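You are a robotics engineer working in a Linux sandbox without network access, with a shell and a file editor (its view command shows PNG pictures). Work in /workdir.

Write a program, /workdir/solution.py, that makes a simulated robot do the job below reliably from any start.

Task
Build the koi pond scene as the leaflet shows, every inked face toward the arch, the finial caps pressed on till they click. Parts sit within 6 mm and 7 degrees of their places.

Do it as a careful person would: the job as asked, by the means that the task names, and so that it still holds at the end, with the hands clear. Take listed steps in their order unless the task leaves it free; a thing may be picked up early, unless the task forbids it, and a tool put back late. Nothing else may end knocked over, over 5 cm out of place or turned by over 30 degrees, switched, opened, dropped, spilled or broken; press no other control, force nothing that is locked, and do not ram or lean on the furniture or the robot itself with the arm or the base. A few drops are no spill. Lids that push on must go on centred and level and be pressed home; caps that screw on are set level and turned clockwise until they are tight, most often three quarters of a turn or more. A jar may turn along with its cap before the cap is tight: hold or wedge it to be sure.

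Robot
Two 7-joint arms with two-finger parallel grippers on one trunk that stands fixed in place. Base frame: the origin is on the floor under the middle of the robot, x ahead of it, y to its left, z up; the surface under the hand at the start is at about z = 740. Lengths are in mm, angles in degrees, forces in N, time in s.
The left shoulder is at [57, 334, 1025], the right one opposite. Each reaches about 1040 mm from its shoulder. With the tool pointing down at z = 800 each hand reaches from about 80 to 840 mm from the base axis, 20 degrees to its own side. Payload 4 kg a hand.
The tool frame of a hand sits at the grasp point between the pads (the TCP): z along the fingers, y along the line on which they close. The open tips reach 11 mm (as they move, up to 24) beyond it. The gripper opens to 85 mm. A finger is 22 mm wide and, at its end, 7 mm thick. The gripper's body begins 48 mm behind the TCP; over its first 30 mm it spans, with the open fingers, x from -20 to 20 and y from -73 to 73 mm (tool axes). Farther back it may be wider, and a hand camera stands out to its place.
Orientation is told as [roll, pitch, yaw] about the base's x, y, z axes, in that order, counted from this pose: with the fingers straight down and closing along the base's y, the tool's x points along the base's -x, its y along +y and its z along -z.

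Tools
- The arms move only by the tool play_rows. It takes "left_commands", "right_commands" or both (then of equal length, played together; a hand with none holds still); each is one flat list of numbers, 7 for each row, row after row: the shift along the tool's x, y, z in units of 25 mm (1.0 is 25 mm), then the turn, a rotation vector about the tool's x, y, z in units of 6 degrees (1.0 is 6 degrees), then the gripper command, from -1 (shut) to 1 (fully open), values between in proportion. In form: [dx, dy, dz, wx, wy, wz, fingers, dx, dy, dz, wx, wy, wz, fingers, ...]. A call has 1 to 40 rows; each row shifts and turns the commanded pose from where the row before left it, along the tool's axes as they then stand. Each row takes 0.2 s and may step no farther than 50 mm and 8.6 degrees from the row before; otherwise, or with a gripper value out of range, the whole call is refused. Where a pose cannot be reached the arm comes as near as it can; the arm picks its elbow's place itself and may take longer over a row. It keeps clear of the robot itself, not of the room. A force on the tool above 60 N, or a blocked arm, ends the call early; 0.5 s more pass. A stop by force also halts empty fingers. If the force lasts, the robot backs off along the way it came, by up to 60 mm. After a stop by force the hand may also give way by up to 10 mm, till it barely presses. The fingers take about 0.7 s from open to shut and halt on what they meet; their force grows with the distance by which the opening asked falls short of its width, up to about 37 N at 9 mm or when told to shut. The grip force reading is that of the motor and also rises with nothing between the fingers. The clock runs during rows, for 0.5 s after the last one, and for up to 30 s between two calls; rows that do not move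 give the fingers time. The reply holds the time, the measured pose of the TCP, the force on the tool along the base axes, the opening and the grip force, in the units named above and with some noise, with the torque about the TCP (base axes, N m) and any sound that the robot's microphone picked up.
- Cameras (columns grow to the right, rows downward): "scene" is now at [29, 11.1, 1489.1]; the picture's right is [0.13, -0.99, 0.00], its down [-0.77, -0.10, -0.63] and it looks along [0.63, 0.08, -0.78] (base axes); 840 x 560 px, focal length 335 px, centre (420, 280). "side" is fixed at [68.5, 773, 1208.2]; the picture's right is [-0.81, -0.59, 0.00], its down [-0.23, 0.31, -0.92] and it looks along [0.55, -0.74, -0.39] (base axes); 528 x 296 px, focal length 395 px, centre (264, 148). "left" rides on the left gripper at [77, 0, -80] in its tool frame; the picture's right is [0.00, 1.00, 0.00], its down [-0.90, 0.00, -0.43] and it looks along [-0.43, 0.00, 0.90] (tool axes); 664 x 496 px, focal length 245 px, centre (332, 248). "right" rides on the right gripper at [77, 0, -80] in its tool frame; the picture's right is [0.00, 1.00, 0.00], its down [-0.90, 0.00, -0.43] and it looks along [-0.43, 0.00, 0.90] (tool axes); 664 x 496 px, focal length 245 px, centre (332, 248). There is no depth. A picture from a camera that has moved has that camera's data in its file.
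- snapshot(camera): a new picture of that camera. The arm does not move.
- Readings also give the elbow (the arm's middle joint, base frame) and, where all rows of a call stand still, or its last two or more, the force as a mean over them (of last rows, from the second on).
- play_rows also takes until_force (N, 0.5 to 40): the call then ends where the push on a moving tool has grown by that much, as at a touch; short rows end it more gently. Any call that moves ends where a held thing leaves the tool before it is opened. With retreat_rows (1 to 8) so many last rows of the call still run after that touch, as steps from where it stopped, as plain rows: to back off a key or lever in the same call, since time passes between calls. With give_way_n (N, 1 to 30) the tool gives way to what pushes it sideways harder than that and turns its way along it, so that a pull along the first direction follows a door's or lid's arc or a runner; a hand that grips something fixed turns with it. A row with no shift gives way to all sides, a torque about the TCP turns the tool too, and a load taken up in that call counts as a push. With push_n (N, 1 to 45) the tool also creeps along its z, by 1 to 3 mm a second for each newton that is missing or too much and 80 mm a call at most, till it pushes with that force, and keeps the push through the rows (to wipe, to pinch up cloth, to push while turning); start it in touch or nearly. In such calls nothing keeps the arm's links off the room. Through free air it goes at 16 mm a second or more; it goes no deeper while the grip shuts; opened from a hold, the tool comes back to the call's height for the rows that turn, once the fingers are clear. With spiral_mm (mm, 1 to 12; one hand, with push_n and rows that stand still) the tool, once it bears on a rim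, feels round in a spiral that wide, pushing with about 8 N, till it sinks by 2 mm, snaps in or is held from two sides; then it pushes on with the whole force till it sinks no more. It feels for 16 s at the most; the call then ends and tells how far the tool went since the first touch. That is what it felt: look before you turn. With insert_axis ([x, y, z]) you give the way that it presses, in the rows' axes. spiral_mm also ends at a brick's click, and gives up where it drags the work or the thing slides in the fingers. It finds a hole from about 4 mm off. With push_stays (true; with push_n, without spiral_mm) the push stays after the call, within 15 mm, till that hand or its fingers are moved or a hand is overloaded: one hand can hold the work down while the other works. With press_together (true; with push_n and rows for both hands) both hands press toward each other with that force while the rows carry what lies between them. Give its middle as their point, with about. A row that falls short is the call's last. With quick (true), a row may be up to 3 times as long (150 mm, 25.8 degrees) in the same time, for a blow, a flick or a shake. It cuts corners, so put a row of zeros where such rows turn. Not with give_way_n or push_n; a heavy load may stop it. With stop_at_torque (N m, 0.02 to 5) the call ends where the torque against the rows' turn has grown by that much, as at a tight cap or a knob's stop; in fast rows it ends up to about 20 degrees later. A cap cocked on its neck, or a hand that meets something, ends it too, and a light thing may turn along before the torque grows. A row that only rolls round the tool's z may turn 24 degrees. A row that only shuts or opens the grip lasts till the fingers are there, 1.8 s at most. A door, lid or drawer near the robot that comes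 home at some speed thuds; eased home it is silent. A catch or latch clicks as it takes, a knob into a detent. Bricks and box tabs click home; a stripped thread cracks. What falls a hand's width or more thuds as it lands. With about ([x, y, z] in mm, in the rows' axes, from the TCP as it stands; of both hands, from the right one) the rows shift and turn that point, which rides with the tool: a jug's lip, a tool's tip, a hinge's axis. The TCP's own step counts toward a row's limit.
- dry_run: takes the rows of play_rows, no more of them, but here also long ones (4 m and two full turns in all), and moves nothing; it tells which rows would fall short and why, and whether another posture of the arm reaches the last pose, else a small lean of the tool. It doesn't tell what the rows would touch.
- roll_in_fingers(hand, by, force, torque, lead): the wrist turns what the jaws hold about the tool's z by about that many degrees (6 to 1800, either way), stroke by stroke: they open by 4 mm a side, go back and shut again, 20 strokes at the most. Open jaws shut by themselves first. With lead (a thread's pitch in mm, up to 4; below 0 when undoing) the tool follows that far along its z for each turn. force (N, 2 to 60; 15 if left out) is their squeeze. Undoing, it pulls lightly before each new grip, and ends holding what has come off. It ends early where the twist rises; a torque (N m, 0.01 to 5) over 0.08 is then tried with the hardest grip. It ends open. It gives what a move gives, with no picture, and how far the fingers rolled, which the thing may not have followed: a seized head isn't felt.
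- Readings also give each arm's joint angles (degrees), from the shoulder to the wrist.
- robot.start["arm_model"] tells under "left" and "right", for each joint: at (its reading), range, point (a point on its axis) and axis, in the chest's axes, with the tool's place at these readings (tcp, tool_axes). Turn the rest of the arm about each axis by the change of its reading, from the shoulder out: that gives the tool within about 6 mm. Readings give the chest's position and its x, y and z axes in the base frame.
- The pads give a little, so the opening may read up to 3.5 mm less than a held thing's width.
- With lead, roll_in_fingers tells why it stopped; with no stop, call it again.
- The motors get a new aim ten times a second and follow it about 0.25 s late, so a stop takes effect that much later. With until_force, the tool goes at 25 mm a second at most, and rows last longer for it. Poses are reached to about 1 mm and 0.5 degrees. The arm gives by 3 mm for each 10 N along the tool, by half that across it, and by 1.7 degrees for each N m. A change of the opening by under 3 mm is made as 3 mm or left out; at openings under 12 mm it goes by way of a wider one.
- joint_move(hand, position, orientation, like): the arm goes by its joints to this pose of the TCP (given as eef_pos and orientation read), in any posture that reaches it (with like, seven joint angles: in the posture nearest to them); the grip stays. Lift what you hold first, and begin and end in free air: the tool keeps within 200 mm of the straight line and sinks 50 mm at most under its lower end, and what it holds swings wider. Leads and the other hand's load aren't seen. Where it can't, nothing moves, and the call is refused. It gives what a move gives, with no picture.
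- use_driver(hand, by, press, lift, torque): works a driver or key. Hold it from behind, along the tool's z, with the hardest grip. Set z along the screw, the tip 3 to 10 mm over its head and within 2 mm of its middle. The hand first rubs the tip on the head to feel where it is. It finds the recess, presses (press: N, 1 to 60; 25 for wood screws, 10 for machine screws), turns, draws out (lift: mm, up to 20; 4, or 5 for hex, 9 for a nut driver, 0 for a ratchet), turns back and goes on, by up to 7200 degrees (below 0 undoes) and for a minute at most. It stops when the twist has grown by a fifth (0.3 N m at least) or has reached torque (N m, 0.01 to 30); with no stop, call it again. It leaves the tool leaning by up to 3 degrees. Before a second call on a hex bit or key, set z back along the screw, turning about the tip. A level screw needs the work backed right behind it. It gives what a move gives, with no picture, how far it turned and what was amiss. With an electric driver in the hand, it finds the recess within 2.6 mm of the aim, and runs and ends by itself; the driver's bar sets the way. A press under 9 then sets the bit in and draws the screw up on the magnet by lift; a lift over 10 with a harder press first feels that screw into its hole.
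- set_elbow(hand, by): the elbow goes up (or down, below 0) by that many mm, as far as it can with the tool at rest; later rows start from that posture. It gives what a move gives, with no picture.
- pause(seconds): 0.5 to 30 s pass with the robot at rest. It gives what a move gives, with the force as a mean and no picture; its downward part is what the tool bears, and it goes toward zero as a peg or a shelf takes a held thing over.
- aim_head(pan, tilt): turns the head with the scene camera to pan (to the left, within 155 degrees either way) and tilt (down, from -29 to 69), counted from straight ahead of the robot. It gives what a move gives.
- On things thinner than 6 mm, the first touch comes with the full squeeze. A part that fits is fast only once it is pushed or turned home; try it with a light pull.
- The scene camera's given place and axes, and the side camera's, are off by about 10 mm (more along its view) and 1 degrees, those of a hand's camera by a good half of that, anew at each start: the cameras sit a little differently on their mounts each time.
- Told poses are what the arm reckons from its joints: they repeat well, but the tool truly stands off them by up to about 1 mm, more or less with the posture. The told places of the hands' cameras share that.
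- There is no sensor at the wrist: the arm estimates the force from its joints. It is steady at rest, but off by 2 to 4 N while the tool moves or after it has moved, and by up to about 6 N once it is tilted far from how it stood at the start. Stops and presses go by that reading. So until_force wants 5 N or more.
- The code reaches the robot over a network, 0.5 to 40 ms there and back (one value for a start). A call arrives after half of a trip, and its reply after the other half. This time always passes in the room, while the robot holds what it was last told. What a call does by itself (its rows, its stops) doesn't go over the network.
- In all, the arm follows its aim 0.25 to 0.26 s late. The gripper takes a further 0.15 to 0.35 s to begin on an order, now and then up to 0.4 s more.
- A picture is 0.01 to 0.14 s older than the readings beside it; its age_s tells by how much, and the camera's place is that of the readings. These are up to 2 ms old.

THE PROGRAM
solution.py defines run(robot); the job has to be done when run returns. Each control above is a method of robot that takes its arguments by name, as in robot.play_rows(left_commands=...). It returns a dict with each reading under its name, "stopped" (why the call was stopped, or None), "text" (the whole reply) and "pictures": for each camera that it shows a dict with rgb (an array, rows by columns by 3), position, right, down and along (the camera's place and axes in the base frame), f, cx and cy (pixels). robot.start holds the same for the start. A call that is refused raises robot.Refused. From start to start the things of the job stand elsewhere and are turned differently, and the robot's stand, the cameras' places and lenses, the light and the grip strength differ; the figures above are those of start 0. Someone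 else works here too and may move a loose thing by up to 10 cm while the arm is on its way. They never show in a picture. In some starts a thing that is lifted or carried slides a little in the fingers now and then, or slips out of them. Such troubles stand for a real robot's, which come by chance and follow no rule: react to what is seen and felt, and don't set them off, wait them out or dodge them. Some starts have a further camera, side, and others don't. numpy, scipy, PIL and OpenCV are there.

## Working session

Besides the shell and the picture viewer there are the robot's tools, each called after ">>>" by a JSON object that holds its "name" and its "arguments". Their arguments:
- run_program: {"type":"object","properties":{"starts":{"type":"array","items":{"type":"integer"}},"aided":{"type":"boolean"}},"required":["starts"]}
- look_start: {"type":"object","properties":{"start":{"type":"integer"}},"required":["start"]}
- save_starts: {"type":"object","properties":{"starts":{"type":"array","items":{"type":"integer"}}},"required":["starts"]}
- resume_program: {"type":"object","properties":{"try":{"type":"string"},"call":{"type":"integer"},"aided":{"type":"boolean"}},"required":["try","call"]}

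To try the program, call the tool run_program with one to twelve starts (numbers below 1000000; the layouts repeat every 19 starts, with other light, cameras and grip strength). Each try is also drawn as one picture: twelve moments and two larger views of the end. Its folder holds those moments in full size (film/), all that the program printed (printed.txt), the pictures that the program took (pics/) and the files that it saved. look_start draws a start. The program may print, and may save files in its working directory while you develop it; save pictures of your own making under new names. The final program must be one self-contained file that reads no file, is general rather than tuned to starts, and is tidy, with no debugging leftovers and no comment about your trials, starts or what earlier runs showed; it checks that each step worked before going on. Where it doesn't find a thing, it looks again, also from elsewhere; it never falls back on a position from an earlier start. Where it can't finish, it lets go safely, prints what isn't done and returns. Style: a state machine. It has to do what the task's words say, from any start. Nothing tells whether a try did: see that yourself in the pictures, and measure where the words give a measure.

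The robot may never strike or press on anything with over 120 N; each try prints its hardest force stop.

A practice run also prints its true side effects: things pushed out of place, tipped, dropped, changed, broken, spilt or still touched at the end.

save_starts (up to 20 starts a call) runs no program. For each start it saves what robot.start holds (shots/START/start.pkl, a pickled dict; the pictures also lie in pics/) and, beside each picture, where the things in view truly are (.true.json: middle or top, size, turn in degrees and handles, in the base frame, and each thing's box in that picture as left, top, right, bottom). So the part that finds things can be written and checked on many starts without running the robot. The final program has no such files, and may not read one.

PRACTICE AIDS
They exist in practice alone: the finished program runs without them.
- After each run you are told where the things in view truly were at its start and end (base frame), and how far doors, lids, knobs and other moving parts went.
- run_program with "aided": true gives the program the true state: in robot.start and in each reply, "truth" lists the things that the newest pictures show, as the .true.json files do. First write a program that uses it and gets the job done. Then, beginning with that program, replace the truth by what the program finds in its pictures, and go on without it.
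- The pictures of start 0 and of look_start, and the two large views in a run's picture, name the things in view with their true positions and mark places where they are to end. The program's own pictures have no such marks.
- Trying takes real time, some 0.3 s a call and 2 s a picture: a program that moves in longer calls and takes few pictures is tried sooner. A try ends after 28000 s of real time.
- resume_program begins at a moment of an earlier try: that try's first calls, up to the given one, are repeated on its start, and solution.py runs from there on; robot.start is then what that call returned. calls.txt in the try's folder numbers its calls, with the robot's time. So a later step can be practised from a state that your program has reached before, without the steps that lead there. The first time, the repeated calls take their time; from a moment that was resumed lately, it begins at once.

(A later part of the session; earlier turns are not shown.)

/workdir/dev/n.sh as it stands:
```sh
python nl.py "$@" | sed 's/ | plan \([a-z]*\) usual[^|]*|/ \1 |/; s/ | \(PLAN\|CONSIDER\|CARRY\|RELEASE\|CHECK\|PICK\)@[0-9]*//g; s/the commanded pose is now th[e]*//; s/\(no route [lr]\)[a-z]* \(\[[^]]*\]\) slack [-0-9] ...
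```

```bash
cd /workdir/dev; sh n.sh 029_start6 | sed 's/ | ELBOW [a-z]*//g; s/ | no route [lr] \[[^]]*\]/ nr/g' | cut -c1-520; grep -n "DROPPED\|BUDGET" ../runs/029_start6/notes.txt
```

```text
 | FIND_BASE@0 | SWING left | SWING right | SURVEY@8 0.82 0.73 0.74 0.72 0.74 0.58 0.77 0.67 0.63 0.42 | seek beam 1 0.73 [-147 -0.1 -21 0 0 0.2] low -0.6 | seek cap 1 0.86 [-161 -341 -11 -31 86 31] low -0.3 | seek cap 1 0.82 [-132 -172 -11 -55 77 55] low -0.6 0.92 0.96 0.75 0.89 0.92 0.79
76 LOCATE left reed 0.55 right A 0.59 I 0.51 0.68 0.69
106 LOCATE right reed 0.62 right A 0.64 I 0.52 0.63 0.62
139 LOCATE sky 0.80 left | DROPPED sky [91 171 48] op 0.0
159 RECOVER sky the sky slipped out
159 LOCATE sky | seek sky 3 0.39 [161 80 3.9 -92 15 -150] low 6.3 | seek sky 3 0.45 [206 42 73 84 -13 152] low 79.8 0.28 0.33
174 SEARCH sky | seek sky 4 0.45 [277 100 87 -52 -82 -98] low 64.5 | seek sky 4 0.50 [309 180 70 43 -85 67] low 65.3 nr | unrolled left | seek sky 4 0.78 [151 175 -1.9 -0.9 -87 1.1] low 14.7 | DRAG@229 | plan drag left [96 175 2.7] [0 0 -1] [21 21] | left {'push_n': 5} None [] F [-2.4, -0.7, 2.9] op 0.0 z 793.1
237 LOCATE sky nr | SWING left nr | unrolled left | seek sky 4 0.85 [157 181 -4.9 0.1 -85 1.5] low 11.5 | DRAG@290 | plan drag left [102 180 2.3] [0 0 -1] [-21 21] | left {'push_n': 5} None [] F [-0.2, -2.9, 4.5] op 0.0 z 794.6
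298 LOCATE sky nr | SWING left nr | unrolled left | seek sky 4 0.76 [152 187 0 -0.3 -90 1.8] low 16.6 | DRAG@355 | plan drag left [97 186 2.2] [0 0 -1] [30 0] | left {'push_n': 5} None [] F [-0.9, -1.2, 2.4] op 0.0 z 791.3
363 LOCATE sky nr | SWING left nr | unrolled left | seek sky 4 0.82 [155 187 -8.2 0.2 -81 1.2] low 7.7 | DRAG@416 | plan drag left [100 186 2.5] [0 0 -1] [21 -21] | left {'push_n': 5} None [] F [-2.6, 0.9, 5.1] op 0.0 z 792.0
424 LOCATE sky nr | SWING left nr | unrolled left | seek sky 4 0.83 [155 187 -7.7 0.2 -82 1.2] low 8.2 | DRAG@477 | plan drag left [101 186 2.5] [0 0 -1] [0 55] | left {'push_n': 5} None [] F [-1.5, -4.5, 6.1] op 0.0 z 792.7
485 LOCATE sky nr | SWING left nr | unrolled left | seek sky 4 0.74 [157 238 -1.7 0.4 -90 0.6] low 16.5 | DRAG@536 | plan drag left [102 238 0.2] [0 0 -1] [30 0] | left {'push_n': 5} None [] F [-3.0, -0.9, 6.0] op 0.0 z 793.1
544 LOCATE sky nr | SWING left nr | unrolled left | seek sky 4 0.76 [162 238 -1.8 0.1 -89 0.2] low 16.5 | DRAG@597 | plan drag left [107 238 0.3] [0 0 -1] [30 0] nr | SWING left | left {'push_n': 5} None [] F [-4.4, 1.0, 3.8] op 0.0 z 792.0
610 LOCATE blue wave 0.93 left A 0.76 I 0.91 0.92 0.52
641 LOCATE orange koi 0.76 right | right {} None ['heard: thud'] F [3.0, 2.0, -1.2] op 9.9 z 1015.7 | DROPPED orange koi [18 -24 125] op 0.0
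658 RECOVER orange koi the orange koi slipped out
658 LOCATE orange koi | seek orange koi 4 0.83 [19 -20 13 0.7 21 7.7] low 19.8 | plan left faces w 3.0 off 0 tips [0 0 73] z [-0.2 -0.7 -0.7] part [19 -20 13 0.7 21 7.7] nr | unrolled left A 0.89 I 0.89 0.86 0.86
708 LOCATE white koi 0.84 right A 0.83 I 0.86 0.89 0.75
744 LOCATE teal wave 0.93 left nr | unrolled left A 0.91 I 0.90 0.88 0.38
787 LOCATE yellow koi 0.71 right | DROPPED yellow koi [-19 -4 48] op 0.0
805 RECOVER yellow koi the yellow koi slipped out
805 LOCATE yellow koi | seek yellow koi 4 0.84 [-29 -14 11 -15 39 25] low 19.6 | plan left edges w 14.6 off 0 tips [-1.5 32 36] z [0.7 0.3 -0.7] part [-29 -14 11 -15 39 25] | SWING left 0.88
836 RECOVER yellow koi the fingers missed the yellow koi
836 LOCATE yellow koi | seek yellow koi 4 0.75 [-15 -29 11 -68 17 12] low 20.0 | plan left edges w 77.2 off 0 tips [8.7 -16 25] z [0.9 0 -0.3] part [-15 -29 11 -68 17 12] 0.82
868 PRESENT yellow koi nr | unrolled right | seek yellow koi 2 0.93 [-36 -1.8 161 98 -88 -61] low 129.3 | HAND_OVER@896
906 PRESENT yellow koi nr
919 RECOVER yellow koi the yellow koi cannot be held out | REORIENT@919 | FOLLOW@925
925 PRESENT yellow koi nr | SWING right | seek yellow koi 2 0.95 [-60 -6.5 244 -2 16 179] low 249.6 | HAND_OVER@942 nr | SWING left A 0.87 I 0.82 0.83 0.82
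976 LOCATE red koi 0.85 right A 0.88 I 0.83 0.86 0.48
1010 LOCATE green wave 0.78 left | DROPPED green wave [-45 28 69] op 0.0
1027 RECOVER green wave the green wave slipped out
1027 LOCATE green wave | seek green wave 4 0.87 [-61 26 1.2 0.1 -85 -0.1] low 18.4 | plan left edges w 36.5 off 0 tips [0.2 77 18] z [-0.1 0 -1] part [-61 26 1.2 0.1 -85 -0.1] nr | unrolled left 0.73 | left {} row 2: the held thing left the tool;  [] F [-0.6, -0.3, 2.5] op 0.0 z 795.1
1064 RECOVER green wave the fingers missed the green wave
1064 LOCATE green wave | seek green wave 4 0.88 [-80 26 0.9 0.9 -85 0.9] low 18.2 | plan left edges w 36.5 off 0 tips [0.2 77 18] z [-0.1 0 -1] part [-80 26 0.9 0.9 -85 0.9] 0.75
1094 RECOVER green wave the fingers missed the green wave | REORIENT@1094 | FOLLOW@1100
1100 LOCATE green wave | seek green wave 4 0.84 [-100 24 -0.9 -0.1 -119 0.2] low -0.1 | DRAG@1116 | plan drag right [-101 49 2.8] [0 0 -1] [30 0] | right {'push_n': 5} None [] F [-1.5, 1.2, 4.9] op 0.0 z 795.5
1123 LOCATE green wave | seek green wave 4 0.88 [-78 25 1.1 0.1 -86 -0.3] low 18.5 | DRAG@1140 | plan drag right [-88 25 3.6] [0 0 -1] [-55 0] | right {'push_n': 5} None [] F [1.8, 1.9, -1.6] op 0.0 z 774.8
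1147 LOCATE green wave | seek green wave 4 0.87 [-94 26 0.4 0.1 -119 -0] low 1.5 | DRAG@1164 | plan drag right [-102 26 1.7] [0 0 -1] [-55 0] | right {'push_n': 5} None [] F [4.7, 1.0, 2.3] op 0.0 z 772.5
1171 LOCATE green wave | seek green wave 4 0.88 [-102 26 -3.3 0.2 -111 -0.2] low 2.7 | DRAG@1188 | plan drag left [-111 26 -1.9] [0 0 -1] [-21 -21] | left {'push_n': 5} None [] F [-1.2, -1.1, 0.0] op 0.0 z 784.2
1197 LOCATE green wave | seek green wave 4 0.86 [-102 25 -3.3 0.2 -113 -0.1] low 1.1 | DRAG@1215 | plan drag right [-108 22 3.1] [-0.2 0.2 -0.9] [-30 0] | right {'push_n': 5} None [] F [2.5, 2.8, -0.9] op 0.0 z 784.8
1222 LOCATE left lily 0.74 right | DROPPED left lily [-139 -29 48] op 0.0
1238 RECOVER left lily the left lily slipped out
1238 LOCATE left lily | seek lily 4 0.69 [-131 -9 -13 -67 52 41] low 0.2 | plan right edges w 8.1 off 0 tips [-1.5 -28 27] z [0.5 0 -0.9] part [-131 -9 -13 -67 52 41] 0.71
1265 RECOVER left lily the fingers missed the left lily
1265 LOCATE left lily nr nr | SWING right | seek lily 4 0.52 [-145 -9.4 -6.8 -70 72 48] low 4.3 | plan right edges w 44.0 off 0 tips [0.8 0 28] z [0.2 -0.1 -1] part [-145 -9.4 -6.8 -70 72 48] 0.77
1315 RECOVER left lily the fingers met something at the left lily | REORIENT@1315 | FOLLOW@1320
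1320 LOCATE left lily | seek lily 4 0.52 [-144 -9.9 -13 -69 -68 -88] low 3.1 | plan left edges w 44.0 off 0 tips [-0.8 0 40] z [0.2 0.1 -1] part [-144 -9.9 -13 -69 -68 -88] 0.80
1347 RECOVER left lily the fingers met something at the left lily
1347 LOCATE left lily | seek lily 4 0.53 [-144 -9.8 -14 -68 -71 -91] low 2.2 | DRAG@1365 | plan drag left [-123 18 -4.4] [0 0 -1] [0 30] nr | unrolled left | left {'push_n': 5} None [] F [-3.7, -1.2, 5.6] op 0.0 z 786.2
1379 LOCATE left lily | seek lily 4 0.53 [-142 20 -20 -75 42 26] low -13.3 | plan right edges w 8.1 off 0 tips [-1.5 -28 27] z [0.7 -0.1 -0.7] part [-142 20 -20 -75 42 26] 0.85
1408 RECOVER left lily the fingers missed the left lily | REORIENT@1408 | FOLLOW@1415
1415 LOCATE left lily nr | SWING right | seek lily 4 0.50 [-146 18 -12 -62 68 56] low 5.1 | plan left edges w 44.0 off 0 tips [0.8 0 25] z [0.1 0 -1] part [-146 18 -12 -62 68 56] 0.63
1461 RECOVER left lily the fingers met something at the left lily
1461 LOCATE left lily | seek lily 4 0.49 [-146 18 -13 -63 64 53] low 2.9 | plan left edges w 44.0 off 0 tips [0.8 0 25] z [0.2 0 -1] part [-146 18 -13 -63 64 53] nr | unrolled left 0.74
1494 RECOVER left lily the fingers met something at the left lily | FINISH@1494
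106: 159  187.0 DROPPED sky [ 91. 171.  48.] op 0.0
350: 658  892.4 DROPPED orange koi [ 18. -24. 125.] op 0.0
455: 805 1090.5 DROPPED yellow koi [-19.  -4.  48.] op 0.0
588:1027 1451.8 DROPPED green wave [-45.  28.  69.] op 0.0
698:1238 1860.8 DROPPED left lily [-139.  -29.   48.] op 0.0
```

View /workdir/runs/029_start6/film.png

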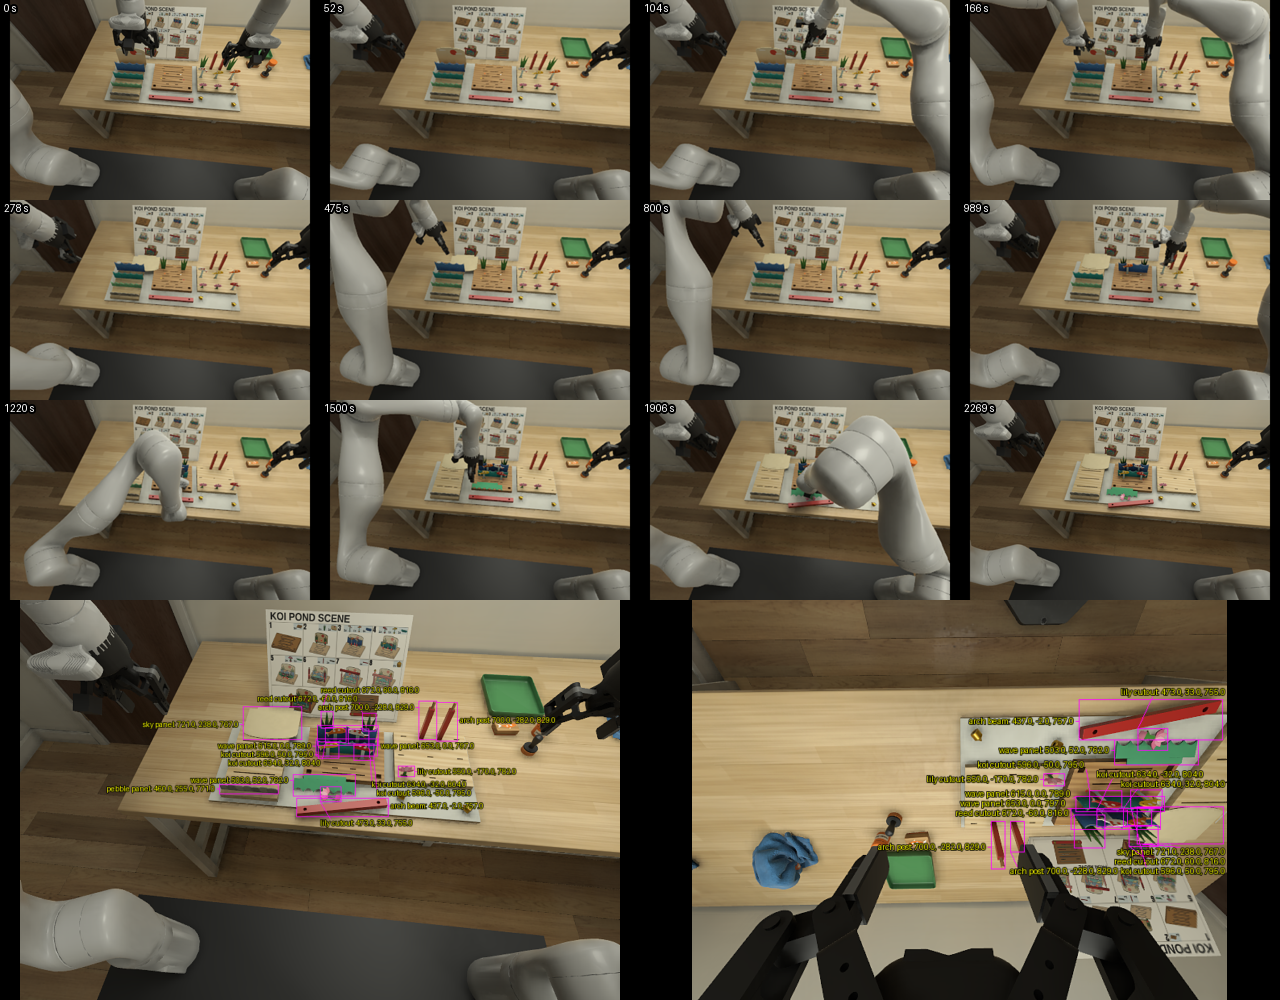

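```bash
cd /workdir/dev; sed -n '588,612p;698,712p' ../runs/029_start6/notes.txt | cut -c1-200; ls ../runs/029_start6/seek*.pkl | tr '\n' ' ' | sed 's/..\/runs\/029_start6\///g'; cat ../src/d_models.py
```

```text
1027 1451.8 DROPPED green wave [-45.  28.  69.] op 0.0
1027 1451.8 RECOVER green wave the green wave slipped out  real 1727
1027 1451.8 LOCATE green wave  real 1727
1034 1461.4   look right #114 68 144 [614.66   1.14 768.27   0.13] err [-0.17  1.11  0.09] q [ 19  61 -57  38  40 100 129]
1038 1464.8   look right #115 64 139 [614.66   1.14 768.27   0.13] err [-0.24  1.22  0.41] q [ -8  51 -74  87  53  67 165]
1042 1468.1   look right #116 71 140 [614.66   1.09 768.27   0.13] err [-0.67  1.4  -0.1 ] q [ 40  30 -23 106  58  45  79]
1046 1471.5   look right #117 50 139 [614.66   1.09 768.27   0.13] err [-0.39  1.2  -0.09] q [ 42  52 -20  48  28  86  68]
1046 1471.5     seek green wave 4 0.87 [-61.18  26.47   1.16   0.13 -85.32  -0.15] low 18.4 real 1749
1046 1471.5 PLAN green wave  real 1749
1046 1471.5   plan left edges w 36.5 off 0 tips [ 0.17 76.92 18.25] z [-0.08  0.   -1.  ] part [-61.18  26.47   1.16   0.13 -85.32  -0.15]
1046 1471.5 PICK green wave  real 1753
1051 1486.0     no route left [-72.48 103.13  86.77] slack 157
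1053 1495.0     unrolled left
1056 1499.3     grip left 53.50000000000001 53.6 0.0
1058 1500.3   look left #118 49 115 [614.66   1.09 768.27   0.13] err [-0.03 -0.08  0.3 ] q [   2   51  -42   78   31   68 -137]
1058 1500.3     match green wave 1 0.73 [-61.62  29.02   1.07   0.21 -85.32  -0.08]
1060 1504.4     play_rows left {'until_force': 6} None [] F [-0.1, 0.9, 6.1] op 54.5 z 790.7 q [   3   55  -39   83   34   59 -140]
1062 1507.1     play_rows left {} stopped in row 2 (left hand): the held thing left the tool; the commanded pose is now the  [] F [-0.6, -0.3, 2.5] op 0.0 z 795.1 q [   3   54  -39   82   34   60 -140
1062 1507.1     grip left 0 0.0 21.0
1063 1508.9     grip left 53.50000000000001 54.0 0.1
1064 1510.2 RECOVER green wave the fingers missed the green wave  real 1781
1064 1510.2 LOCATE green wave  real 1781
1070 1518.3   look right #119 84 131 [614.65   1.07 768.27   0.13] err [-0.15  1.25  0.1 ] q [ 18  56 -50  47  32  95 127]
1074 1522.4   look right #120 87 134 [614.66   1.02 768.27   0.12] err [-0.25  1.43  0.28] q [ -7  45 -68  92  47  61 165]
1078 1525.8   look right #121 86 135 [614.68   1.01 768.27   0.13] err [-0.78  1.36 -0.08] q [ 50  28 -13 108  53  42  79]
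1238 1860.8 DROPPED left lily [-139.  -29.   48.] op 0.0
1238 1860.8 RECOVER left lily the left lily slipped out  real 2173
1238 1860.8 LOCATE left lily  real 2173
1243 1866.8   look right #146 107 126 [614.64   0.81 768.31   0.09] err [-0.07  1.13  0.3 ] q [  8  58 -58  60  32  93 125]
1247 1870.2   look right #147 111 138 [614.64   0.81 768.31   0.09] err [-0.33  1.14  0.3 ] q [-15  45 -76 107  54  56 155]
1251 1874.4   look right #148 123 137 [614.64   0.81 768.31   0.09] err [-0.77  1.22 -0.01] q [ 46  25 -19 121  63  39  65]
1255 1877.8   look right #149 123 139 [614.63   0.81 768.31   0.1 ] err [-0.35  1.38 -0.2 ] q [ 39  39 -19  81  26  68  60]
1255 1877.8     seek lily 4 0.69 [-130.75   -8.98  -12.63  -67.3    52.23   41.22] low 0.2 real 2196
1255 1877.8 PLAN left lily  real 2196
1255 1877.8   plan right edges w 8.1 off 0 tips [ -1.47 -28.    27.24] z [ 0.47  0.01 -0.88] part [-130.75   -8.98  -12.63  -67.3    52.23   41.22]
1255 1877.8 PICK left lily  real 2200
1259 1898.1   look right #150 128 139 [614.64   0.79 768.34   0.1 ] err [-0.6   1.28  0.11] q [ 74  38  33 109   3  19 -66]
1259 1898.1     match lily 1 0.71 [-130.62   -8.96  -12.69  -67.77   52.28   41.33]
1261 1902.4     play_rows right {'until_force': 6} stopped in row 10 (right hand): the force on the tool changed by as much as was asked; the [] F [1.8, -0.6, 0.0] op 25.6 z 791.4 q [ 67  46  29 106  
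1263 1904.6     grip right 0 0.0 21.3
seek1046_23.pkl seek1082_24.pkl seek1116_25.pkl seek1140_26.pkl seek1164_27.pkl seek1188_28.pkl seek1215_29.pkl seek1255_30.pkl seek1307_31.pkl seek1336_32.pkl seek1365_33.pkl seek1397_34.pkl seek1450_35.pkl seek1479_36.pkl seek174_7.pkl seek174_8.pkl seek190_10.pkl seek190_9.pkl seek229_11.pkl seek290_12.pkl seek355_13.pkl seek416_14.pkl seek477_15.pkl seek536_16.pkl seek597_17.pkl seek675_18.pkl seek822_19.pkl seek854_20.pkl seek896_21.pkl seek942_22.pkl # ---------------------------------------------------------------- finding a part in pictures

INK = dict(beige=(88, 78, 62), sun=(80, 30, 22), blue=(20, 36, 55), teal=(15, 49, 47), green=(34, 58, 43),
           reed=(28, 46, 22), grey=(37, 36, 32), stalk=(68, 73, 69), white=(85, 80, 75), orange=(86, 42, 16),
           yellow=(88, 68, 17), red=(63, 18, 16), pink=(74, 43, 54), lacquer=(74, 24, 20), peg=(64, 48, 31),
           gold=(74, 56, 14))                 # on an upright face, where the mat is (100, 100, 100)
SKYLIGHT = np.array([0.6, 0.7, 0.88])         # how much lighter a board is where it faces upward
WAYS = np.radians(np.arange(0, 360, 22.5))    # directions in a picture


def likeness(colours, inks):
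    """How well colours agree with inks, from 0 to 1; they may be paler, lighter or darker."""
    a, b = colours + 4, np.asarray(inks, np.float32) + 4
    total, usual = a.sum(-1, keepdims=True), b.sum(-1, keepdims=True)
    tint, wanted = a / total - 1 / 3, b / usual - 1 / 3
    depth = norm(wanted, axis=-1)
    share = np.clip((tint * wanted).sum(-1) / depth ** 2, 0.6, 1.25)
    miss = ((tint - share[..., None] * wanted) ** 2).sum(-1) / (0.023 + 0.16 * depth) ** 2
    shade = np.maximum(np.abs(np.log(total / usual)[..., 0] + 0.15) - 0.45, 0) / 0.45
    return np.exp(-0.5 * (miss + shade ** 2))


def moved(image, d):
    """The image with each pixel taken from d farther on."""
    return cv2.warpAffine(image, np.c_[np.eye(2), -d], image.shape[1::-1], borderMode=cv2.BORDER_REPLICATE)


@functools.lru_cache(4)
def contrasts(view):
    """The picture's colours and, for each of the WAYS, where they change along it rather than across it."""
    rgb = cv2.GaussianBlur(view.rgb * np.float32(100 / view.white), (0, 0), 0.6)
    steps = 1.6 * np.c_[np.cos(WAYS), np.sin(WAYS)]
    near = [moved(rgb, -step) for step in steps]
    change = [np.abs(a - near[k - len(WAYS) // 2]).sum(2) for k, a in enumerate(near)]
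    return rgb, [np.clip((change[k] - change[k - len(WAYS) // 4]) / (0.2 * a.sum(2) + 7), 0, 1) for k, a in enumerate(near)]


@functools.lru_cache(16)
def borders(view, ink, radius):
    """For each of the WAYS, how well a patch of the ink ends that way within some pixels, from 0 to 3."""
    rgb, changes = contrasts(view)
    like = np.float32(np.maximum(likeness(rgb, ink), likeness(rgb, ink * (1 + SKYLIGHT))))
    disc = cv2.getStructuringElement(cv2.MORPH_ELLIPSE, (2 * radius + 1,) * 2)
    return [np.uint8(3 * cv2.blur(cv2.dilate(moved(like, -1.9 * np.array([np.cos(way), np.sin(way)])) * change, disc), (radius | 1,) * 2) + 0.5)
            for way, change in zip(WAYS, changes)]


def trace(line, step):
    """Evenly spaced points along a line, with their directions."""
    d = np.diff(line, axis=0)
    ends = np.cumsum(norm(d, axis=1))
    n = max(1, round(ends[-1] / step))
    s = (np.arange(n) + 0.5) * ends[-1] / n
    i = np.searchsorted(ends, s)
    return line[i + 1] - unit(d[i]) * (ends[i] - s)[:, None], unit(d[i])


def attitudes(step, rolls):
    """Rotations that point the z axis every way, each with these turns about it."""
    angles = [(azimuth, tilt, roll) for tilt in span(0, 180, step) for roll in rolls
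              for azimuth in np.linspace(0, 360, max(1, round(360 * np.sin(np.radians(tilt)) / step)), endpoint=False)]
    return Rotation.from_euler('ZYZ', angles, degrees=True).as_matrix()


class Model:
    """A part's looks.

    A subclass gives its main `ink`, a `cloud` of points within `low` and `high`, `contour(eye)`,
    `hides(eye, X)` and `facing(eye)`, which is 1 where it shows in full and 0 where it is seen end on.
    """
    lit = 0                                   # how much of the skylight its face takes

    @property
    def size(self):
        return norm(self.high - self.low)

    @property
    def middle(self):
        return (self.low + self.high) / 2

    def faced(self, views, pose, hidden):
        return pose

    def outline(self, view, pose, hidden):
        """The contour's points in sight: outer and inner points, directions, one-pixel steps outward, inks."""
        eye = put(inv(pose), view.eye)
        X, inner, along, out, inks = self.contour(eye)
        across = unit(np.cross(X - eye, along))
        across *= (np.sign((across * out).sum(1)) * norm(X - eye, axis=1) / view.f)[:, None]
        seen = view.inside(view.project(put(pose, X))) & ~hidden(view, put(pose, X))
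        return [a[seen] for a in (X, inner, along, across, inks * (1 + self.lit * abs(pose[2, 0]) * SKYLIGHT))]

    def scores(self, view, poses, hidden, gap=1.5, most=400):
        """For each of some like poses, the share of the contour with the right colour within and another without."""
        outline = self.outline(view, poses[len(poses) // 2], hidden)
        X, inner, _, across, inks = (a[::len(a) // most + 1] for a in outline)
        if len(X) < 10:
            return np.zeros(len(poses))
        result = []
        for some in np.array_split(poses, len(poses) // 4000 + 1):
            a, b = (view.colours(put(some, P)) for P in (inner - gap * across, X + gap * across))
            contrast = np.minimum(np.abs(a - b).sum(2) / (0.25 * a.sum(2) + 7), 1)
            result.append((likeness(a, inks) * contrast).mean(1))
        return np.concatenate(result)

    def agreement(self, views, pose, hidden):
        """A pose's score in several pictures; each counts by how much of the part it shows."""
        eyes = [put(inv(pose), view.eye) for view in views]
        shares = [len(self.outline(view, pose, hidden)[0]) / len(self.contour(eye)[0]) * self.facing(eye - self.middle) for view, eye in zip(views, eyes)]
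        return np.dot(shares, [self.scores(view, pose[None], hidden)[0] for view in views]) / max(sum(shares), 0.3 * len(views))

    def refine(self, views, pose, free, hidden):
        """Fits the contour to the edges in the pictures; `free` tells how far it may move along each axis of a twist."""
        start, v = pose, np.zeros(6)
        for reach in (2.5, 1.5, 1.5):
            found = []
            for view in views:
                X, inner, along, across, _ = self.outline(view, pose, hidden)
                if len(X):
                    R = pose[:3, :3].T
                    pixels, n, offset, strength = view.edges(put(pose, X), along @ R, across @ R, reach)
                    rim = np.abs(((X - inner) * across).sum(1)) / (across ** 2).sum(1)
                    found.append((view, X, pixels + offset[:, None] * n, n, np.clip(strength / 20, 0, 1) / (0.2 * reach + 0.5 * rim)))
            if not found:
                break

            def residuals(v):
                T = start @ twist(v * free)
                return np.concatenate([((view.project(put(T, X)) - pixels) * n).sum(1) * weight for view, X, pixels, n, weight in found])
            v, _ = robust_fit(residuals, v, np.eye(6), 0)
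            pose = start @ twist(v * free)
        return pose

    def match(self, views, batches, free, hidden):
        """The best pose out of batches of like poses, refined in all the pictures, and its score in the first."""
        view, leaders = views[0], []
        for poses in batches:
            scores = self.scores(view, poses, hidden, gap=2.2, most=70)
            leaders += [(scores[i] - 0.04 * k, poses[i]) for k, i in enumerate(np.argsort(-scores)[:4])]
        leaders.sort(key=lambda leader: -leader[0])
        fitted = [self.refine(views, pose, free, hidden) for _, pose in leaders[:4]]
        return max(((pose, self.scores(view, pose[None], hidden)[0]) for pose in fitted), key=lambda found: found[1])

    def sweep(self, views, turns, low, high, step, taken):
        """Tries each rotation at all the places of a grid; gives each one's best pose, the best first.

        The part lies between the corners `low` and `high` in x and y, and so does its lowest point in z.
        `taken` marks in each picture the pixels that belong to other things.
        """
        hull = self.cloud[ConvexHull(self.cloud).vertices] @ turns.transpose(0, 2, 1)
        xs, ys, zs = (np.arange(a, b, step) for a, b in zip(low, high + (0, 0, np.ptp(hull[..., 2], axis=1).max() + 3 * step)))
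        grid, strides = mesh(zs, xs, ys)[:, [1, 2, 0]], np.array([len(ys), 1, len(xs) * len(ys)])
        centre, count = (low + high) / 2 + (0, 0, 20), int((high[2] - low[2]) / step + 1) * strides[2]

        @functools.cache
        def volumes(j, ink):
            pixels = views[j].project(grid).reshape(-1, len(ys), 2).astype(np.float32)
            radius = max(1, round(step * views[j].f / norm(views[j].eye - centre)))
            return [views[j].pick(pixels, image * ~taken[j], cv2.INTER_NEAREST).ravel() for image in borders(views[j], ink, radius)]
        found = []
        for R, corner in zip(turns, hull.min(1)):
            total, expected = np.zeros(count, np.uint8), 0
            for j, view in enumerate(views):
                eye = (view.eye - centre) @ R
                X, _, along, out, inks = self.contour(eye + self.middle)
                n = int(85 / len(views) * self.facing(eye))
                i = ((np.arange(n) + j / len(views)) * len(X) / max(n, 1)).astype(int)
                across = np.cross(along[i], unit(eye))
                d = view.project(centre + (across * np.sign((across * out[i]).sum(1))[:, None]) @ R.T) - view.project(centre)
                ways = np.round(np.arctan2(d[:, 1], d[:, 0]) / WAYS[1]).astype(int)
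                offsets = np.round((X[i] @ R.T - corner) / step).clip(0).astype(int) @ strides
                for way, offset, ink in zip(ways.tolist(), offsets.tolist(), inks[i].tolist()):
                    total += volumes(j, tuple(ink))[way][offset:offset + count]
                expected += 1.2 * n
            found.append((total.max() - expected, frame(grid[total.argmax()] - corner, R)))
        return [pose for _, pose in sorted(found, key=lambda match: -match[0])]

    def seek(self, views, turns, low, high, free, hidden, taken):
        """The poses with one of these rotations, or near one, that agree best with the pictures, and their scores.

        `free` tells along and about which of the room's axes it may be moved for a closer fit.
        """
        step, leaders, fitted = np.clip(self.size / 26, 2, 6), [], []
        for pose in self.sweep(views, turns, low, high, step, taken)[:300]:
            if len(leaders) < 12 and all(norm(put(pose, self.cloud) - put(other, self.cloud), axis=1).max() > 4 * step for other in leaders):
                leaders.append(pose)
        for pose in leaders:
            X = put(pose, self.cloud)
            near = turn(mesh(*[span(-8, 8, 4) if axis else 0 for axis in free[3:]])) @ pose[:3, :3]
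            margin = 2 * step * (np.array(free[:3]) > 0)
            pose = self.sweep(views, near, X.min(0) - margin, np.r_[X.max(0)[:2], X[:, 2].min()] + margin, max(step / 2.5, 1.2), taken)[0]
            pose = self.refine(views, pose, np.abs(np.r_[free[:3] @ pose[:3, :3] ** 2, free[3:] @ pose[:3, :3] ** 2]), hidden)
            fitted.append((pose, self.agreement(views, pose, hidden)))
        return sorted(fitted, key=lambda found: -found[1])


class Flat(Model):
    """A board, 3 mm thick, whose inked face looks along -x; its back is of one colour.

    Its outline and the marks on its face are anticlockwise lines of (y, z), each with the ink that lies within.
    """
    HALF, lit = 1.5, 1

    def __init__(self, ink, outline, marks=()):
        self.ink = INK[ink]
        lines = [(name, np.c_[np.zeros(len(line)), line], k < len(outline)) for k, (name, line) in enumerate(outline + list(marks))]
        self.polygon = np.vstack([line for _, line, rim in lines if rim])
        self.low, self.high = self.polygon.min(0) - (self.HALF, 0, 0), self.polygon.max(0) + (self.HALF, 0, 0)
        self.front, self.back = self.drawing([line for line in lines if line[0]]), self.drawing([(ink, self.polygon, True)])
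        self.face = cv2.fillPoly(np.zeros((400, 400), np.uint8), [np.int32(self.polygon[:, 1:].round() + 200)], 1)
        self.shadow = cv2.dilate(self.face, np.ones((5, 5), np.uint8))
        grid = mesh(0, span(-90, 90, 5), span(-15, 130, 5))
        face = np.vstack([grid[self.within(self.face, grid)], trace(self.polygon, 4.0)[0]])
        self.cloud = np.vstack([face - (self.HALF, 0, 0), face + (self.HALF, 0, 0)])

    def drawing(self, lines):
        """Points on lines, their directions along and outward, their inks, and whether they are on the rim."""
        traced = [(*trace(line, 3.0 if self.size > 150 else 2.0), INK[name], rim) for name, line, rim in lines]
        points, along = (np.vstack([t[k] for t in traced]) for k in (0, 1))
        return points, along, np.cross(along, (1, 0, 0)), *(np.array([t[k] for t in traced for _ in t[0]]) for k in (2, 3))

    @staticmethod
    def within(mask, X):
        i = np.clip(np.round(X[:, 1:]) + 200, 0, 399).astype(int)
        return mask[i[:, 1], i[:, 0]] > 0

    def facing(self, eye):
        return np.sqrt(abs(unit(eye)[0]))

    def hides(self, eye, X):
        behind = (X[:, 0] * eye[0] < 0) & (np.abs(X[:, 0]) > self.HALF + 1)
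        t = eye[0] / np.where(behind, eye[0] - X[:, 0], 1)
        return behind & self.within(self.shadow, eye + t[:, None] * (X - eye))

    def contour(self, eye):
        points, along, out, inks, rim = self.front if eye[0] < 0 else self.back
        near = np.array([np.sign(eye[0]) * self.HALF, 0, 0])
        side_shows = rim & (((eye - points) * out).sum(1) > 0)
        return points + np.outer(np.where(side_shows, -1, 1), near), points + near, along, out, inks

    def faced(self, views, pose, hidden):
        """The pose, or the one with the other face forward if the face in sight is patterned or plain when it should not be."""
        grain, share = np.array([self.pattern(view, pose, hidden) for view in views]).T
        k = share.argmax()
        if share[k] < 0.1 or (grain[k] > 0.03) == (put(inv(pose), views[k].eye)[0] < 0):
            return pose
        turned = self.refine(views, pose @ spin(z=180), np.ones(6), hidden)
        return turned if self.agreement(views, turned, hidden) > self.agreement(views, pose, hidden) - 0.12 else pose

    def pattern(self, view, pose, hidden):
        """How strongly the face that a picture shows is patterned, and how much of it shows."""
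        eye = put(inv(pose), view.eye)
        X = mesh(np.sign(eye[0]) * self.HALF, span(-90, 90, 1.5), span(0, 126, 1.5))
        X = put(pose, X[self.within(cv2.erode(self.face, np.ones((9, 9), np.uint8)), X)])
        seen = view.inside(view.project(X)) & ~np.any([hidden(view, X + d) for d in mesh((-4, 4), (-4, 4), (-4, 4))], 0)
        fine, coarse = (cv2.GaussianBlur(view.rgb, (0, 0), blur) for blur in (0.6, 1.3))
        grain = view.pick(view.project(X)[None], np.abs(fine - coarse).sum(2) / (coarse.sum(2) + 30))[0]
        return np.percentile(grain[seen], 96) if seen.any() else 0, seen.mean() * self.facing(eye - self.middle) ** 4


class Solid(Model):
    """A part made of convex bodies about the z axis, each given by its ink and its corners."""

    def __init__(self, *bodies):
        self.bodies = [(INK[ink], np.array(corners, float)) for ink, corners in bodies]
        self.ink = self.bodies[0][0]
        self.boxes = np.array([(corners.min(0), corners.max(0)) for _, corners in self.bodies])
        self.cloud = np.vstack([box_cloud(box, 5.0) if len(corners) == 8 else corners for box, (_, corners) in zip(self.boxes, self.bodies)])
        self.low, self.high = self.cloud.min(0), self.cloud.max(0)

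    def facing(self, eye):
        return (1 - unit(eye)[np.argmax(self.high - self.low)] ** 2) ** 0.25

    def hides(self, eye, X):
        return boxes_hide(self.boxes + [[-1], [1]], eye, X)

    def contour(self, eye):
        axes = np.linalg.svd([self.middle - eye])[2]

        def flat(X):
            q = (X - eye) @ axes.T
            return np.float32(1000 * q[:, 1:] / q[:, :1])
        hulls = [corners[cv2.convexHull(flat(corners), returnPoints=False)[:, 0]] for _, corners in self.bodies]
        pieces = []
        for (ink, corners), hull in zip(self.bodies, hulls):
            X, along = trace(np.vstack([hull, hull[:1]]), np.clip(self.size / 50, 1, 4))
            free = np.ones(len(X), bool)
            for other in (flat(other) for other in hulls if other is not hull):
                free &= [cv2.pointPolygonTest(other, (float(u), float(v)), True) < -4 for u, v in flat(X)]
            out, inner = X - hull.mean(0), X
            if len(corners) == 8:             # a box's face mirrors the room where it is seen at a slant
                arm = (X - corners.mean(0)) * (np.abs(along) < 0.5)
                facing = unit(eye - X) * np.sign(arm)
                inner = X - 2 * arm * (facing < 0) * (facing.max(1, keepdims=True) < 0.42)
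            pieces.append([a[free] for a in (X, inner, along, out, np.tile(ink, (len(X), 1)))])
        return [np.vstack(a) for a in zip(*pieces)]


class Finial(Solid):
    """A round gold cap. Highlights give it false edges, so its attitude is told by the area that it covers and by its bore."""
    HEART = 9.5                               # the height of its centroid
    TILTS = np.array([90, 127, 0])            # of its axis where it rests on its side, on its cone or upright
    BORE = np.array([(3.8 * np.cos(way), 3.8 * np.sin(way), 0) for way in WAYS])

    @staticmethod
    def patch(view, centre, hidden, taken):
        """A small picture about a point: a way to draw in it, where it is golden, where it is dark within that, and where it counts."""
        axes, distance = np.linalg.svd([centre - view.eye])[2], norm(centre - view.eye)
        X = centre + (np.indices((64, 64)).T - 31.5) / 1.5 @ axes[1:]
        red, green, blue = view.colours(X).transpose(2, 0, 1) + 1
        gold = np.clip(3.4 - 6.2 * blue / red, 0, 1) * np.clip(10 * green / red - 5, 0, 1)
        rim = cv2.dilate(gold, np.ones((5, 5), np.uint8))
        behind = cv2.GaussianBlur(blue * (1 - rim), (0, 0), 2) / (cv2.GaussianBlur(1 - rim, (0, 0), 2) + 1e-6)
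        gold = np.maximum(gold, rim * np.clip((behind - blue) / np.maximum(behind - 14, 5), 0, 1))
        gold = cv2.morphologyEx(gold, cv2.MORPH_CLOSE, cv2.getStructuringElement(cv2.MORPH_ELLIPSE, (11, 11)))
        filled = cv2.morphologyEx(red, cv2.MORPH_CLOSE, np.ones((13, 13), np.uint8))
        dark = np.clip(5 * (0.75 - red / np.minimum(filled, np.average(red, weights=gold + 1e-6))), 0, 1) * cv2.erode(gold, np.ones((5, 5), np.uint8))
        seen = ~hidden(view, X.reshape(-1, 3)).reshape(64, 64) & (view.pick(view.project(X), np.uint8(taken)) == 0) & (norm(X - centre, axis=2) < 21)

        def draw(bodies):
            image = np.zeros((256, 256), np.uint8)
            for q in ((P - view.eye) @ axes.T for P in bodies):
                cv2.fillConvexPoly(image, cv2.convexHull(np.int32(2040 + 96 * distance * q[:, 1:] / np.abs(q[:, :1]))), 255, shift=4)
            return cv2.resize(image, (64, 64), interpolation=cv2.INTER_AREA)[seen] / 255
        return draw, gold[seen], dark[seen]

    def overlap(self, views, patches, pose):
        """How well a pose agrees with the patches, from 0 to 1; a little less if a cap cannot rest so."""
        both, either = 0, 1
        for view, (draw, gold, dark) in zip(views, patches):
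            body = draw([put(pose, corners) for _, corners in self.bodies])
            bore = draw([put(pose, self.BORE)] if (view.eye - pose[:3, 3]) @ pose[:3, 2] < 0 else [])
            both += np.minimum(body, gold).sum() + np.minimum(bore, dark).sum()
            either += np.maximum(body, gold).sum() + np.maximum(bore, dark).sum()
        return both / either - 0.002 * min(np.abs(np.degrees(np.arccos(np.clip(pose[2, 2], -1, 1))) - self.TILTS).min(), 20)

    def seek(self, views, turns, low, high, free, hidden, taken):
        found, axes = [], np.diag(free * (1, 1, 1, 3, 3, 3))[free > 0]
        for rough, _ in super().seek(views, turns, low, high, free, hidden, taken):
            centre = put(rough, (0, 0, self.HEART))
            if len(found) > 12 or any(norm(centre - put(pose, (0, 0, self.HEART))) < 12 for pose, _ in found):
                continue
            patches = [self.patch(view, centre, hidden, mask) for view, mask in zip(views, taken)]

            def settled(R):
                def pose(v):
                    return frame(centre) @ twist(v @ axes) @ frame(R=R) @ shift(z=-self.HEART)
                best = minimize(lambda v: -self.overlap(views, patches, pose(v)), np.zeros(len(axes)), method='Nelder-Mead',
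                                options=dict(initial_simplex=np.eye(len(axes) + 1, len(axes)) - 0.2, xatol=0.05, fatol=0.002, maxfev=150))
                return pose(best.x), -best.fun
            centre = put(settled(rough[:3, :3])[0], (0, 0, self.HEART))
            ranked = sorted(turns, key=lambda R: -self.overlap(views, patches, frame(centre, R) @ shift(z=-self.HEART)))
            found += [settled(R) for k, R in enumerate(ranked[:20]) if all(R[:, 2] @ other[:, 2] < 0.9 for other in ranked[:k])]
        return sorted(found, key=lambda match: -match[1])
```

```bash
cd /workdir/dev; python sk.py 029_start6/seek1046_23.pkl 029_start6/seek1307_31.pkl 029_start6/seek229_11.pkl
```

```text
(no output)
```

View /workdir/tmp/sk.png

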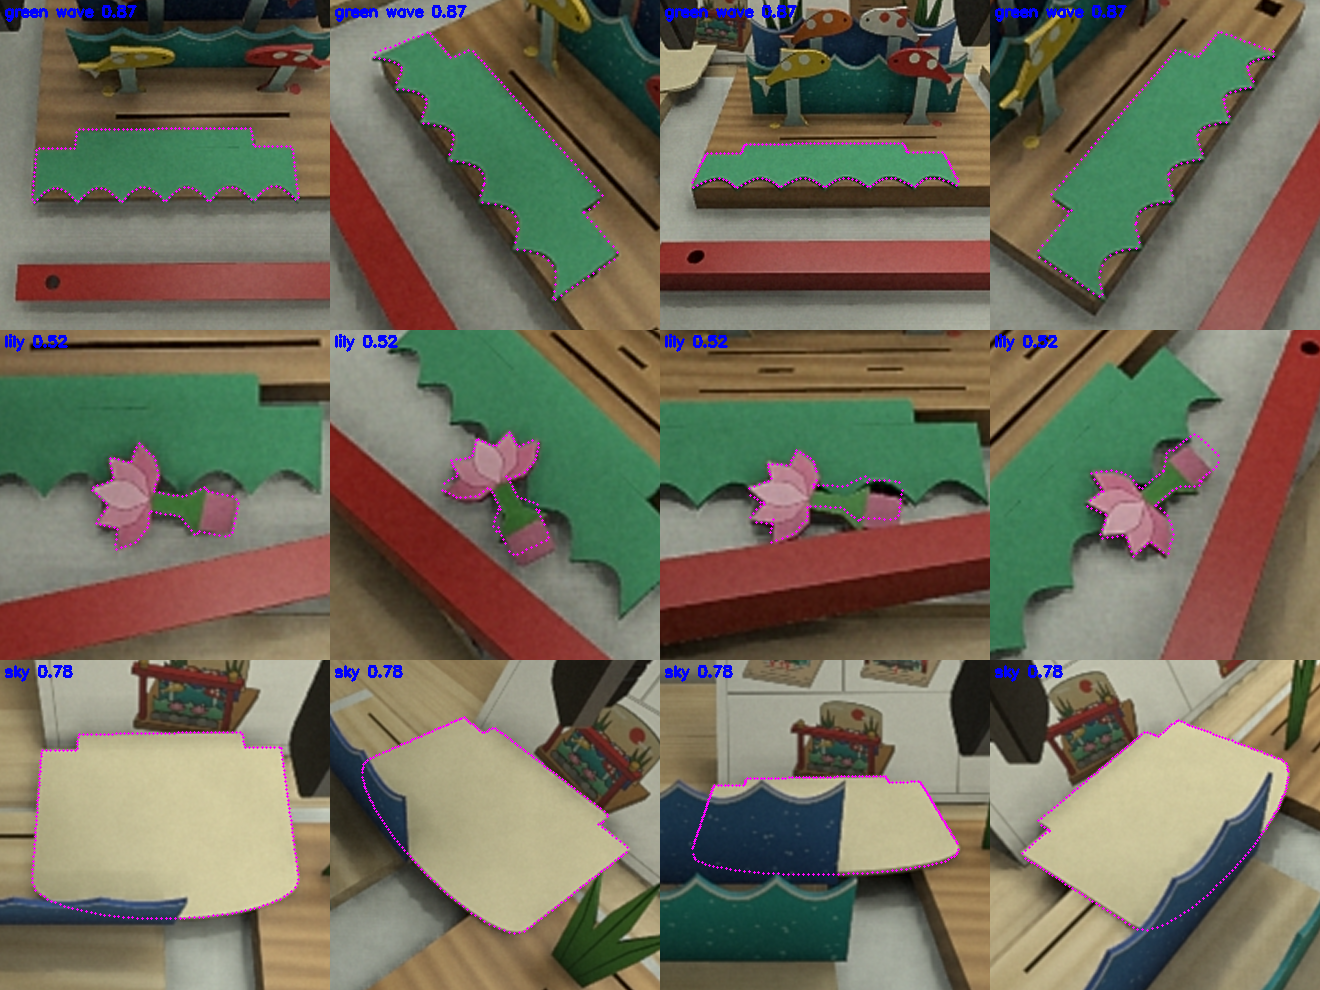

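```bash
cd /workdir/dev; cat ../src/a_geo.py; cat dd.py | head -20
```

```text
"""Builds the koi pond scene with two arms.

Lengths are in mm, angles in degrees. Poses are 4x4 matrices in the robot's base frame.
One hand carries a part while the camera of the other hand measures how it hangs over its place.
"""
import collections
import functools
import itertools
from types import SimpleNamespace

import cv2
import numpy as np
from scipy.optimize import minimize
from scipy.spatial import ConvexHull, cKDTree
from scipy.spatial.transform import Rotation

inv = np.linalg.inv
norm = np.linalg.norm


# ---------------------------------------------------------------- geometry

def turn(v):
    """Rotation matrix (or matrices) of a rotation vector."""
    return Rotation.from_rotvec(np.array(v, float), degrees=True).as_matrix()


def turn_of(R):
    """Rotation vector of a rotation matrix or a pose."""
    return Rotation.from_matrix(R[:3, :3]).as_rotvec(degrees=True)


def frame(p=(0, 0, 0), R=np.eye(3)):
    T = np.eye(4)
    T[:3, :3], T[:3, 3] = R, p
    return T


def twist(v):
    """Pose (or poses) of a shift v[:3] and a rotation vector v[3:]."""
    v = np.asarray(v, float)
    T = np.zeros(v.shape[:-1] + (4, 4))
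    T[..., :3, :3], T[..., :3, 3], T[..., 3, 3] = turn(v[..., 3:]), v[..., :3], 1
    return T


def shift(x=0.0, y=0.0, z=0.0):
    return frame((x, y, z))


def spin(x=0.0, y=0.0, z=0.0):
    return frame(R=turn((x, y, z)))


def put(T, X):
    """Points X as seen from outside the frame (or frames) T."""
    return np.asarray(X, float) @ np.swapaxes(T[..., :3, :3], -1, -2) + (T[..., None, :3, 3] if T.ndim > 2 else T[:3, 3])


def unit(v):
    return v / np.maximum(norm(v, axis=-1, keepdims=True), 1e-9)


def span(low, high, step):
    return np.linspace(low, high, int(round((high - low) / step)) + 1)


def mesh(*axes):
    """All combinations of the values on the axes, one to a row."""
    return np.stack(np.meshgrid(*[np.atleast_1d(a).astype(float) for a in axes], indexing='ij'), -1).reshape(-1, len(axes))


def between(A, B, t):
    """The pose that share of the way from A to B."""
    return frame(A[:3, 3] + t * (B[:3, 3] - A[:3, 3]), A[:3, :3] @ turn(t * turn_of(inv(A) @ B)))


def apart(A, B):
    """The distance and the angle between two poses."""
    return norm(A[:3, 3] - B[:3, 3]), norm(turn_of(inv(A) @ B))


def box_cloud(box, step):
    """Points on a box, which is given by its low and its high corner."""
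    X = mesh(*[span(low, high, min(step, high - low)) for low, high in zip(*box)])
    return X[((X == box[0]) | (X == box[1])).any(1)]


def box_gap(boxes, X, most):
    """The least distance from points to boxes, up to a bound; it is below 0 if a point lies within."""
    X = X[((X > boxes[:, 0].min(0) - most) & (X < boxes[:, 1].max(0) + most)).all(1)]
    outside = np.maximum(boxes[:, :1] - X, X - boxes[:, 1:])
    return (norm(np.maximum(outside, 0), axis=2) + np.minimum(outside.max(2), 0)).min(initial=most)


def boxes_hide(boxes, eye, X):
    """Which of the points lie behind any of the boxes."""
    d = np.where(np.abs(X - eye) < 1e-6, 1e-6, X - eye)
    a, b = (boxes[:, :1] - eye) / d, (boxes[:, 1:] - eye) / d
    near, far = np.minimum(a, b).max(2), np.maximum(a, b).min(2)
    return ((near < far) & (near > 0) & (near < 1)).any(0)


DOWN = frame(R=np.diag([-1.0, 1.0, -1.0]))    # the tool with its fingers straight down


class Trouble(Exception):
    """A step did not work."""


from logv import *; from v import *
import types, time
ns={}; exec(compile(source(),'sol','exec'),ns); g=types.SimpleNamespace(**ns); globals().update({k:v for k,v in ns.items() if k[0]!='_' and k not in ('run','main','setup','source','note')})
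ORDER=[p.name for p in kit()]
FILES=sorted(glob.glob('/workdir/runs/*/drop_*.pkl'),key=lambda f:(f.split('/')[3],ORDER.index(f.split('drop_')[1][:-4].replace('_',' ').rstrip('0123456789'))))
ST=pickle.load(open('/workdir/shots/0/start.pkl','rb'))
def case(k):
    d=pickle.load(open(FILES[k],'rb')); job=Job(types.SimpleNamespace(start=ST,c=0,t=0,n=0)); B=d['base']; job.tracker.place_base(np.r_[B[:3,3],turn_of(B)[2]])
    ns['_J'][0]=job; ns['_LOG'][0]=io.StringIO()
    for p,(a,b) in zip(job.scene.parts,d['parts']): p.seen,p.seated=a,b
    views=[]
    for w in d['views']:
        v=View.__new__(View); vars(v).update(w); views.append(v)
    job.part=job.scene.parts[ORDER.index(d['part'])]; job.part.fell=d['fell']
    return job,job.part,views
def survey(run,f='s_%s'):
    d=pickle.load(open('/workdir/tmp/'+f%run+'.pkl','rb')); job=Job(types.SimpleNamespace(start=ST,c=0,t=0,n=0)); B=d['base']; job.tracker.place_base(np.r_[B[:3,3],turn_of(B)[2]])
    ns['_J'][0]=job; ns['_LOG'][0]=io.StringIO(); views=[]
    for w in d['views']:
        v=View.__new__(View); vars(v).update(w); views.append(v)
```

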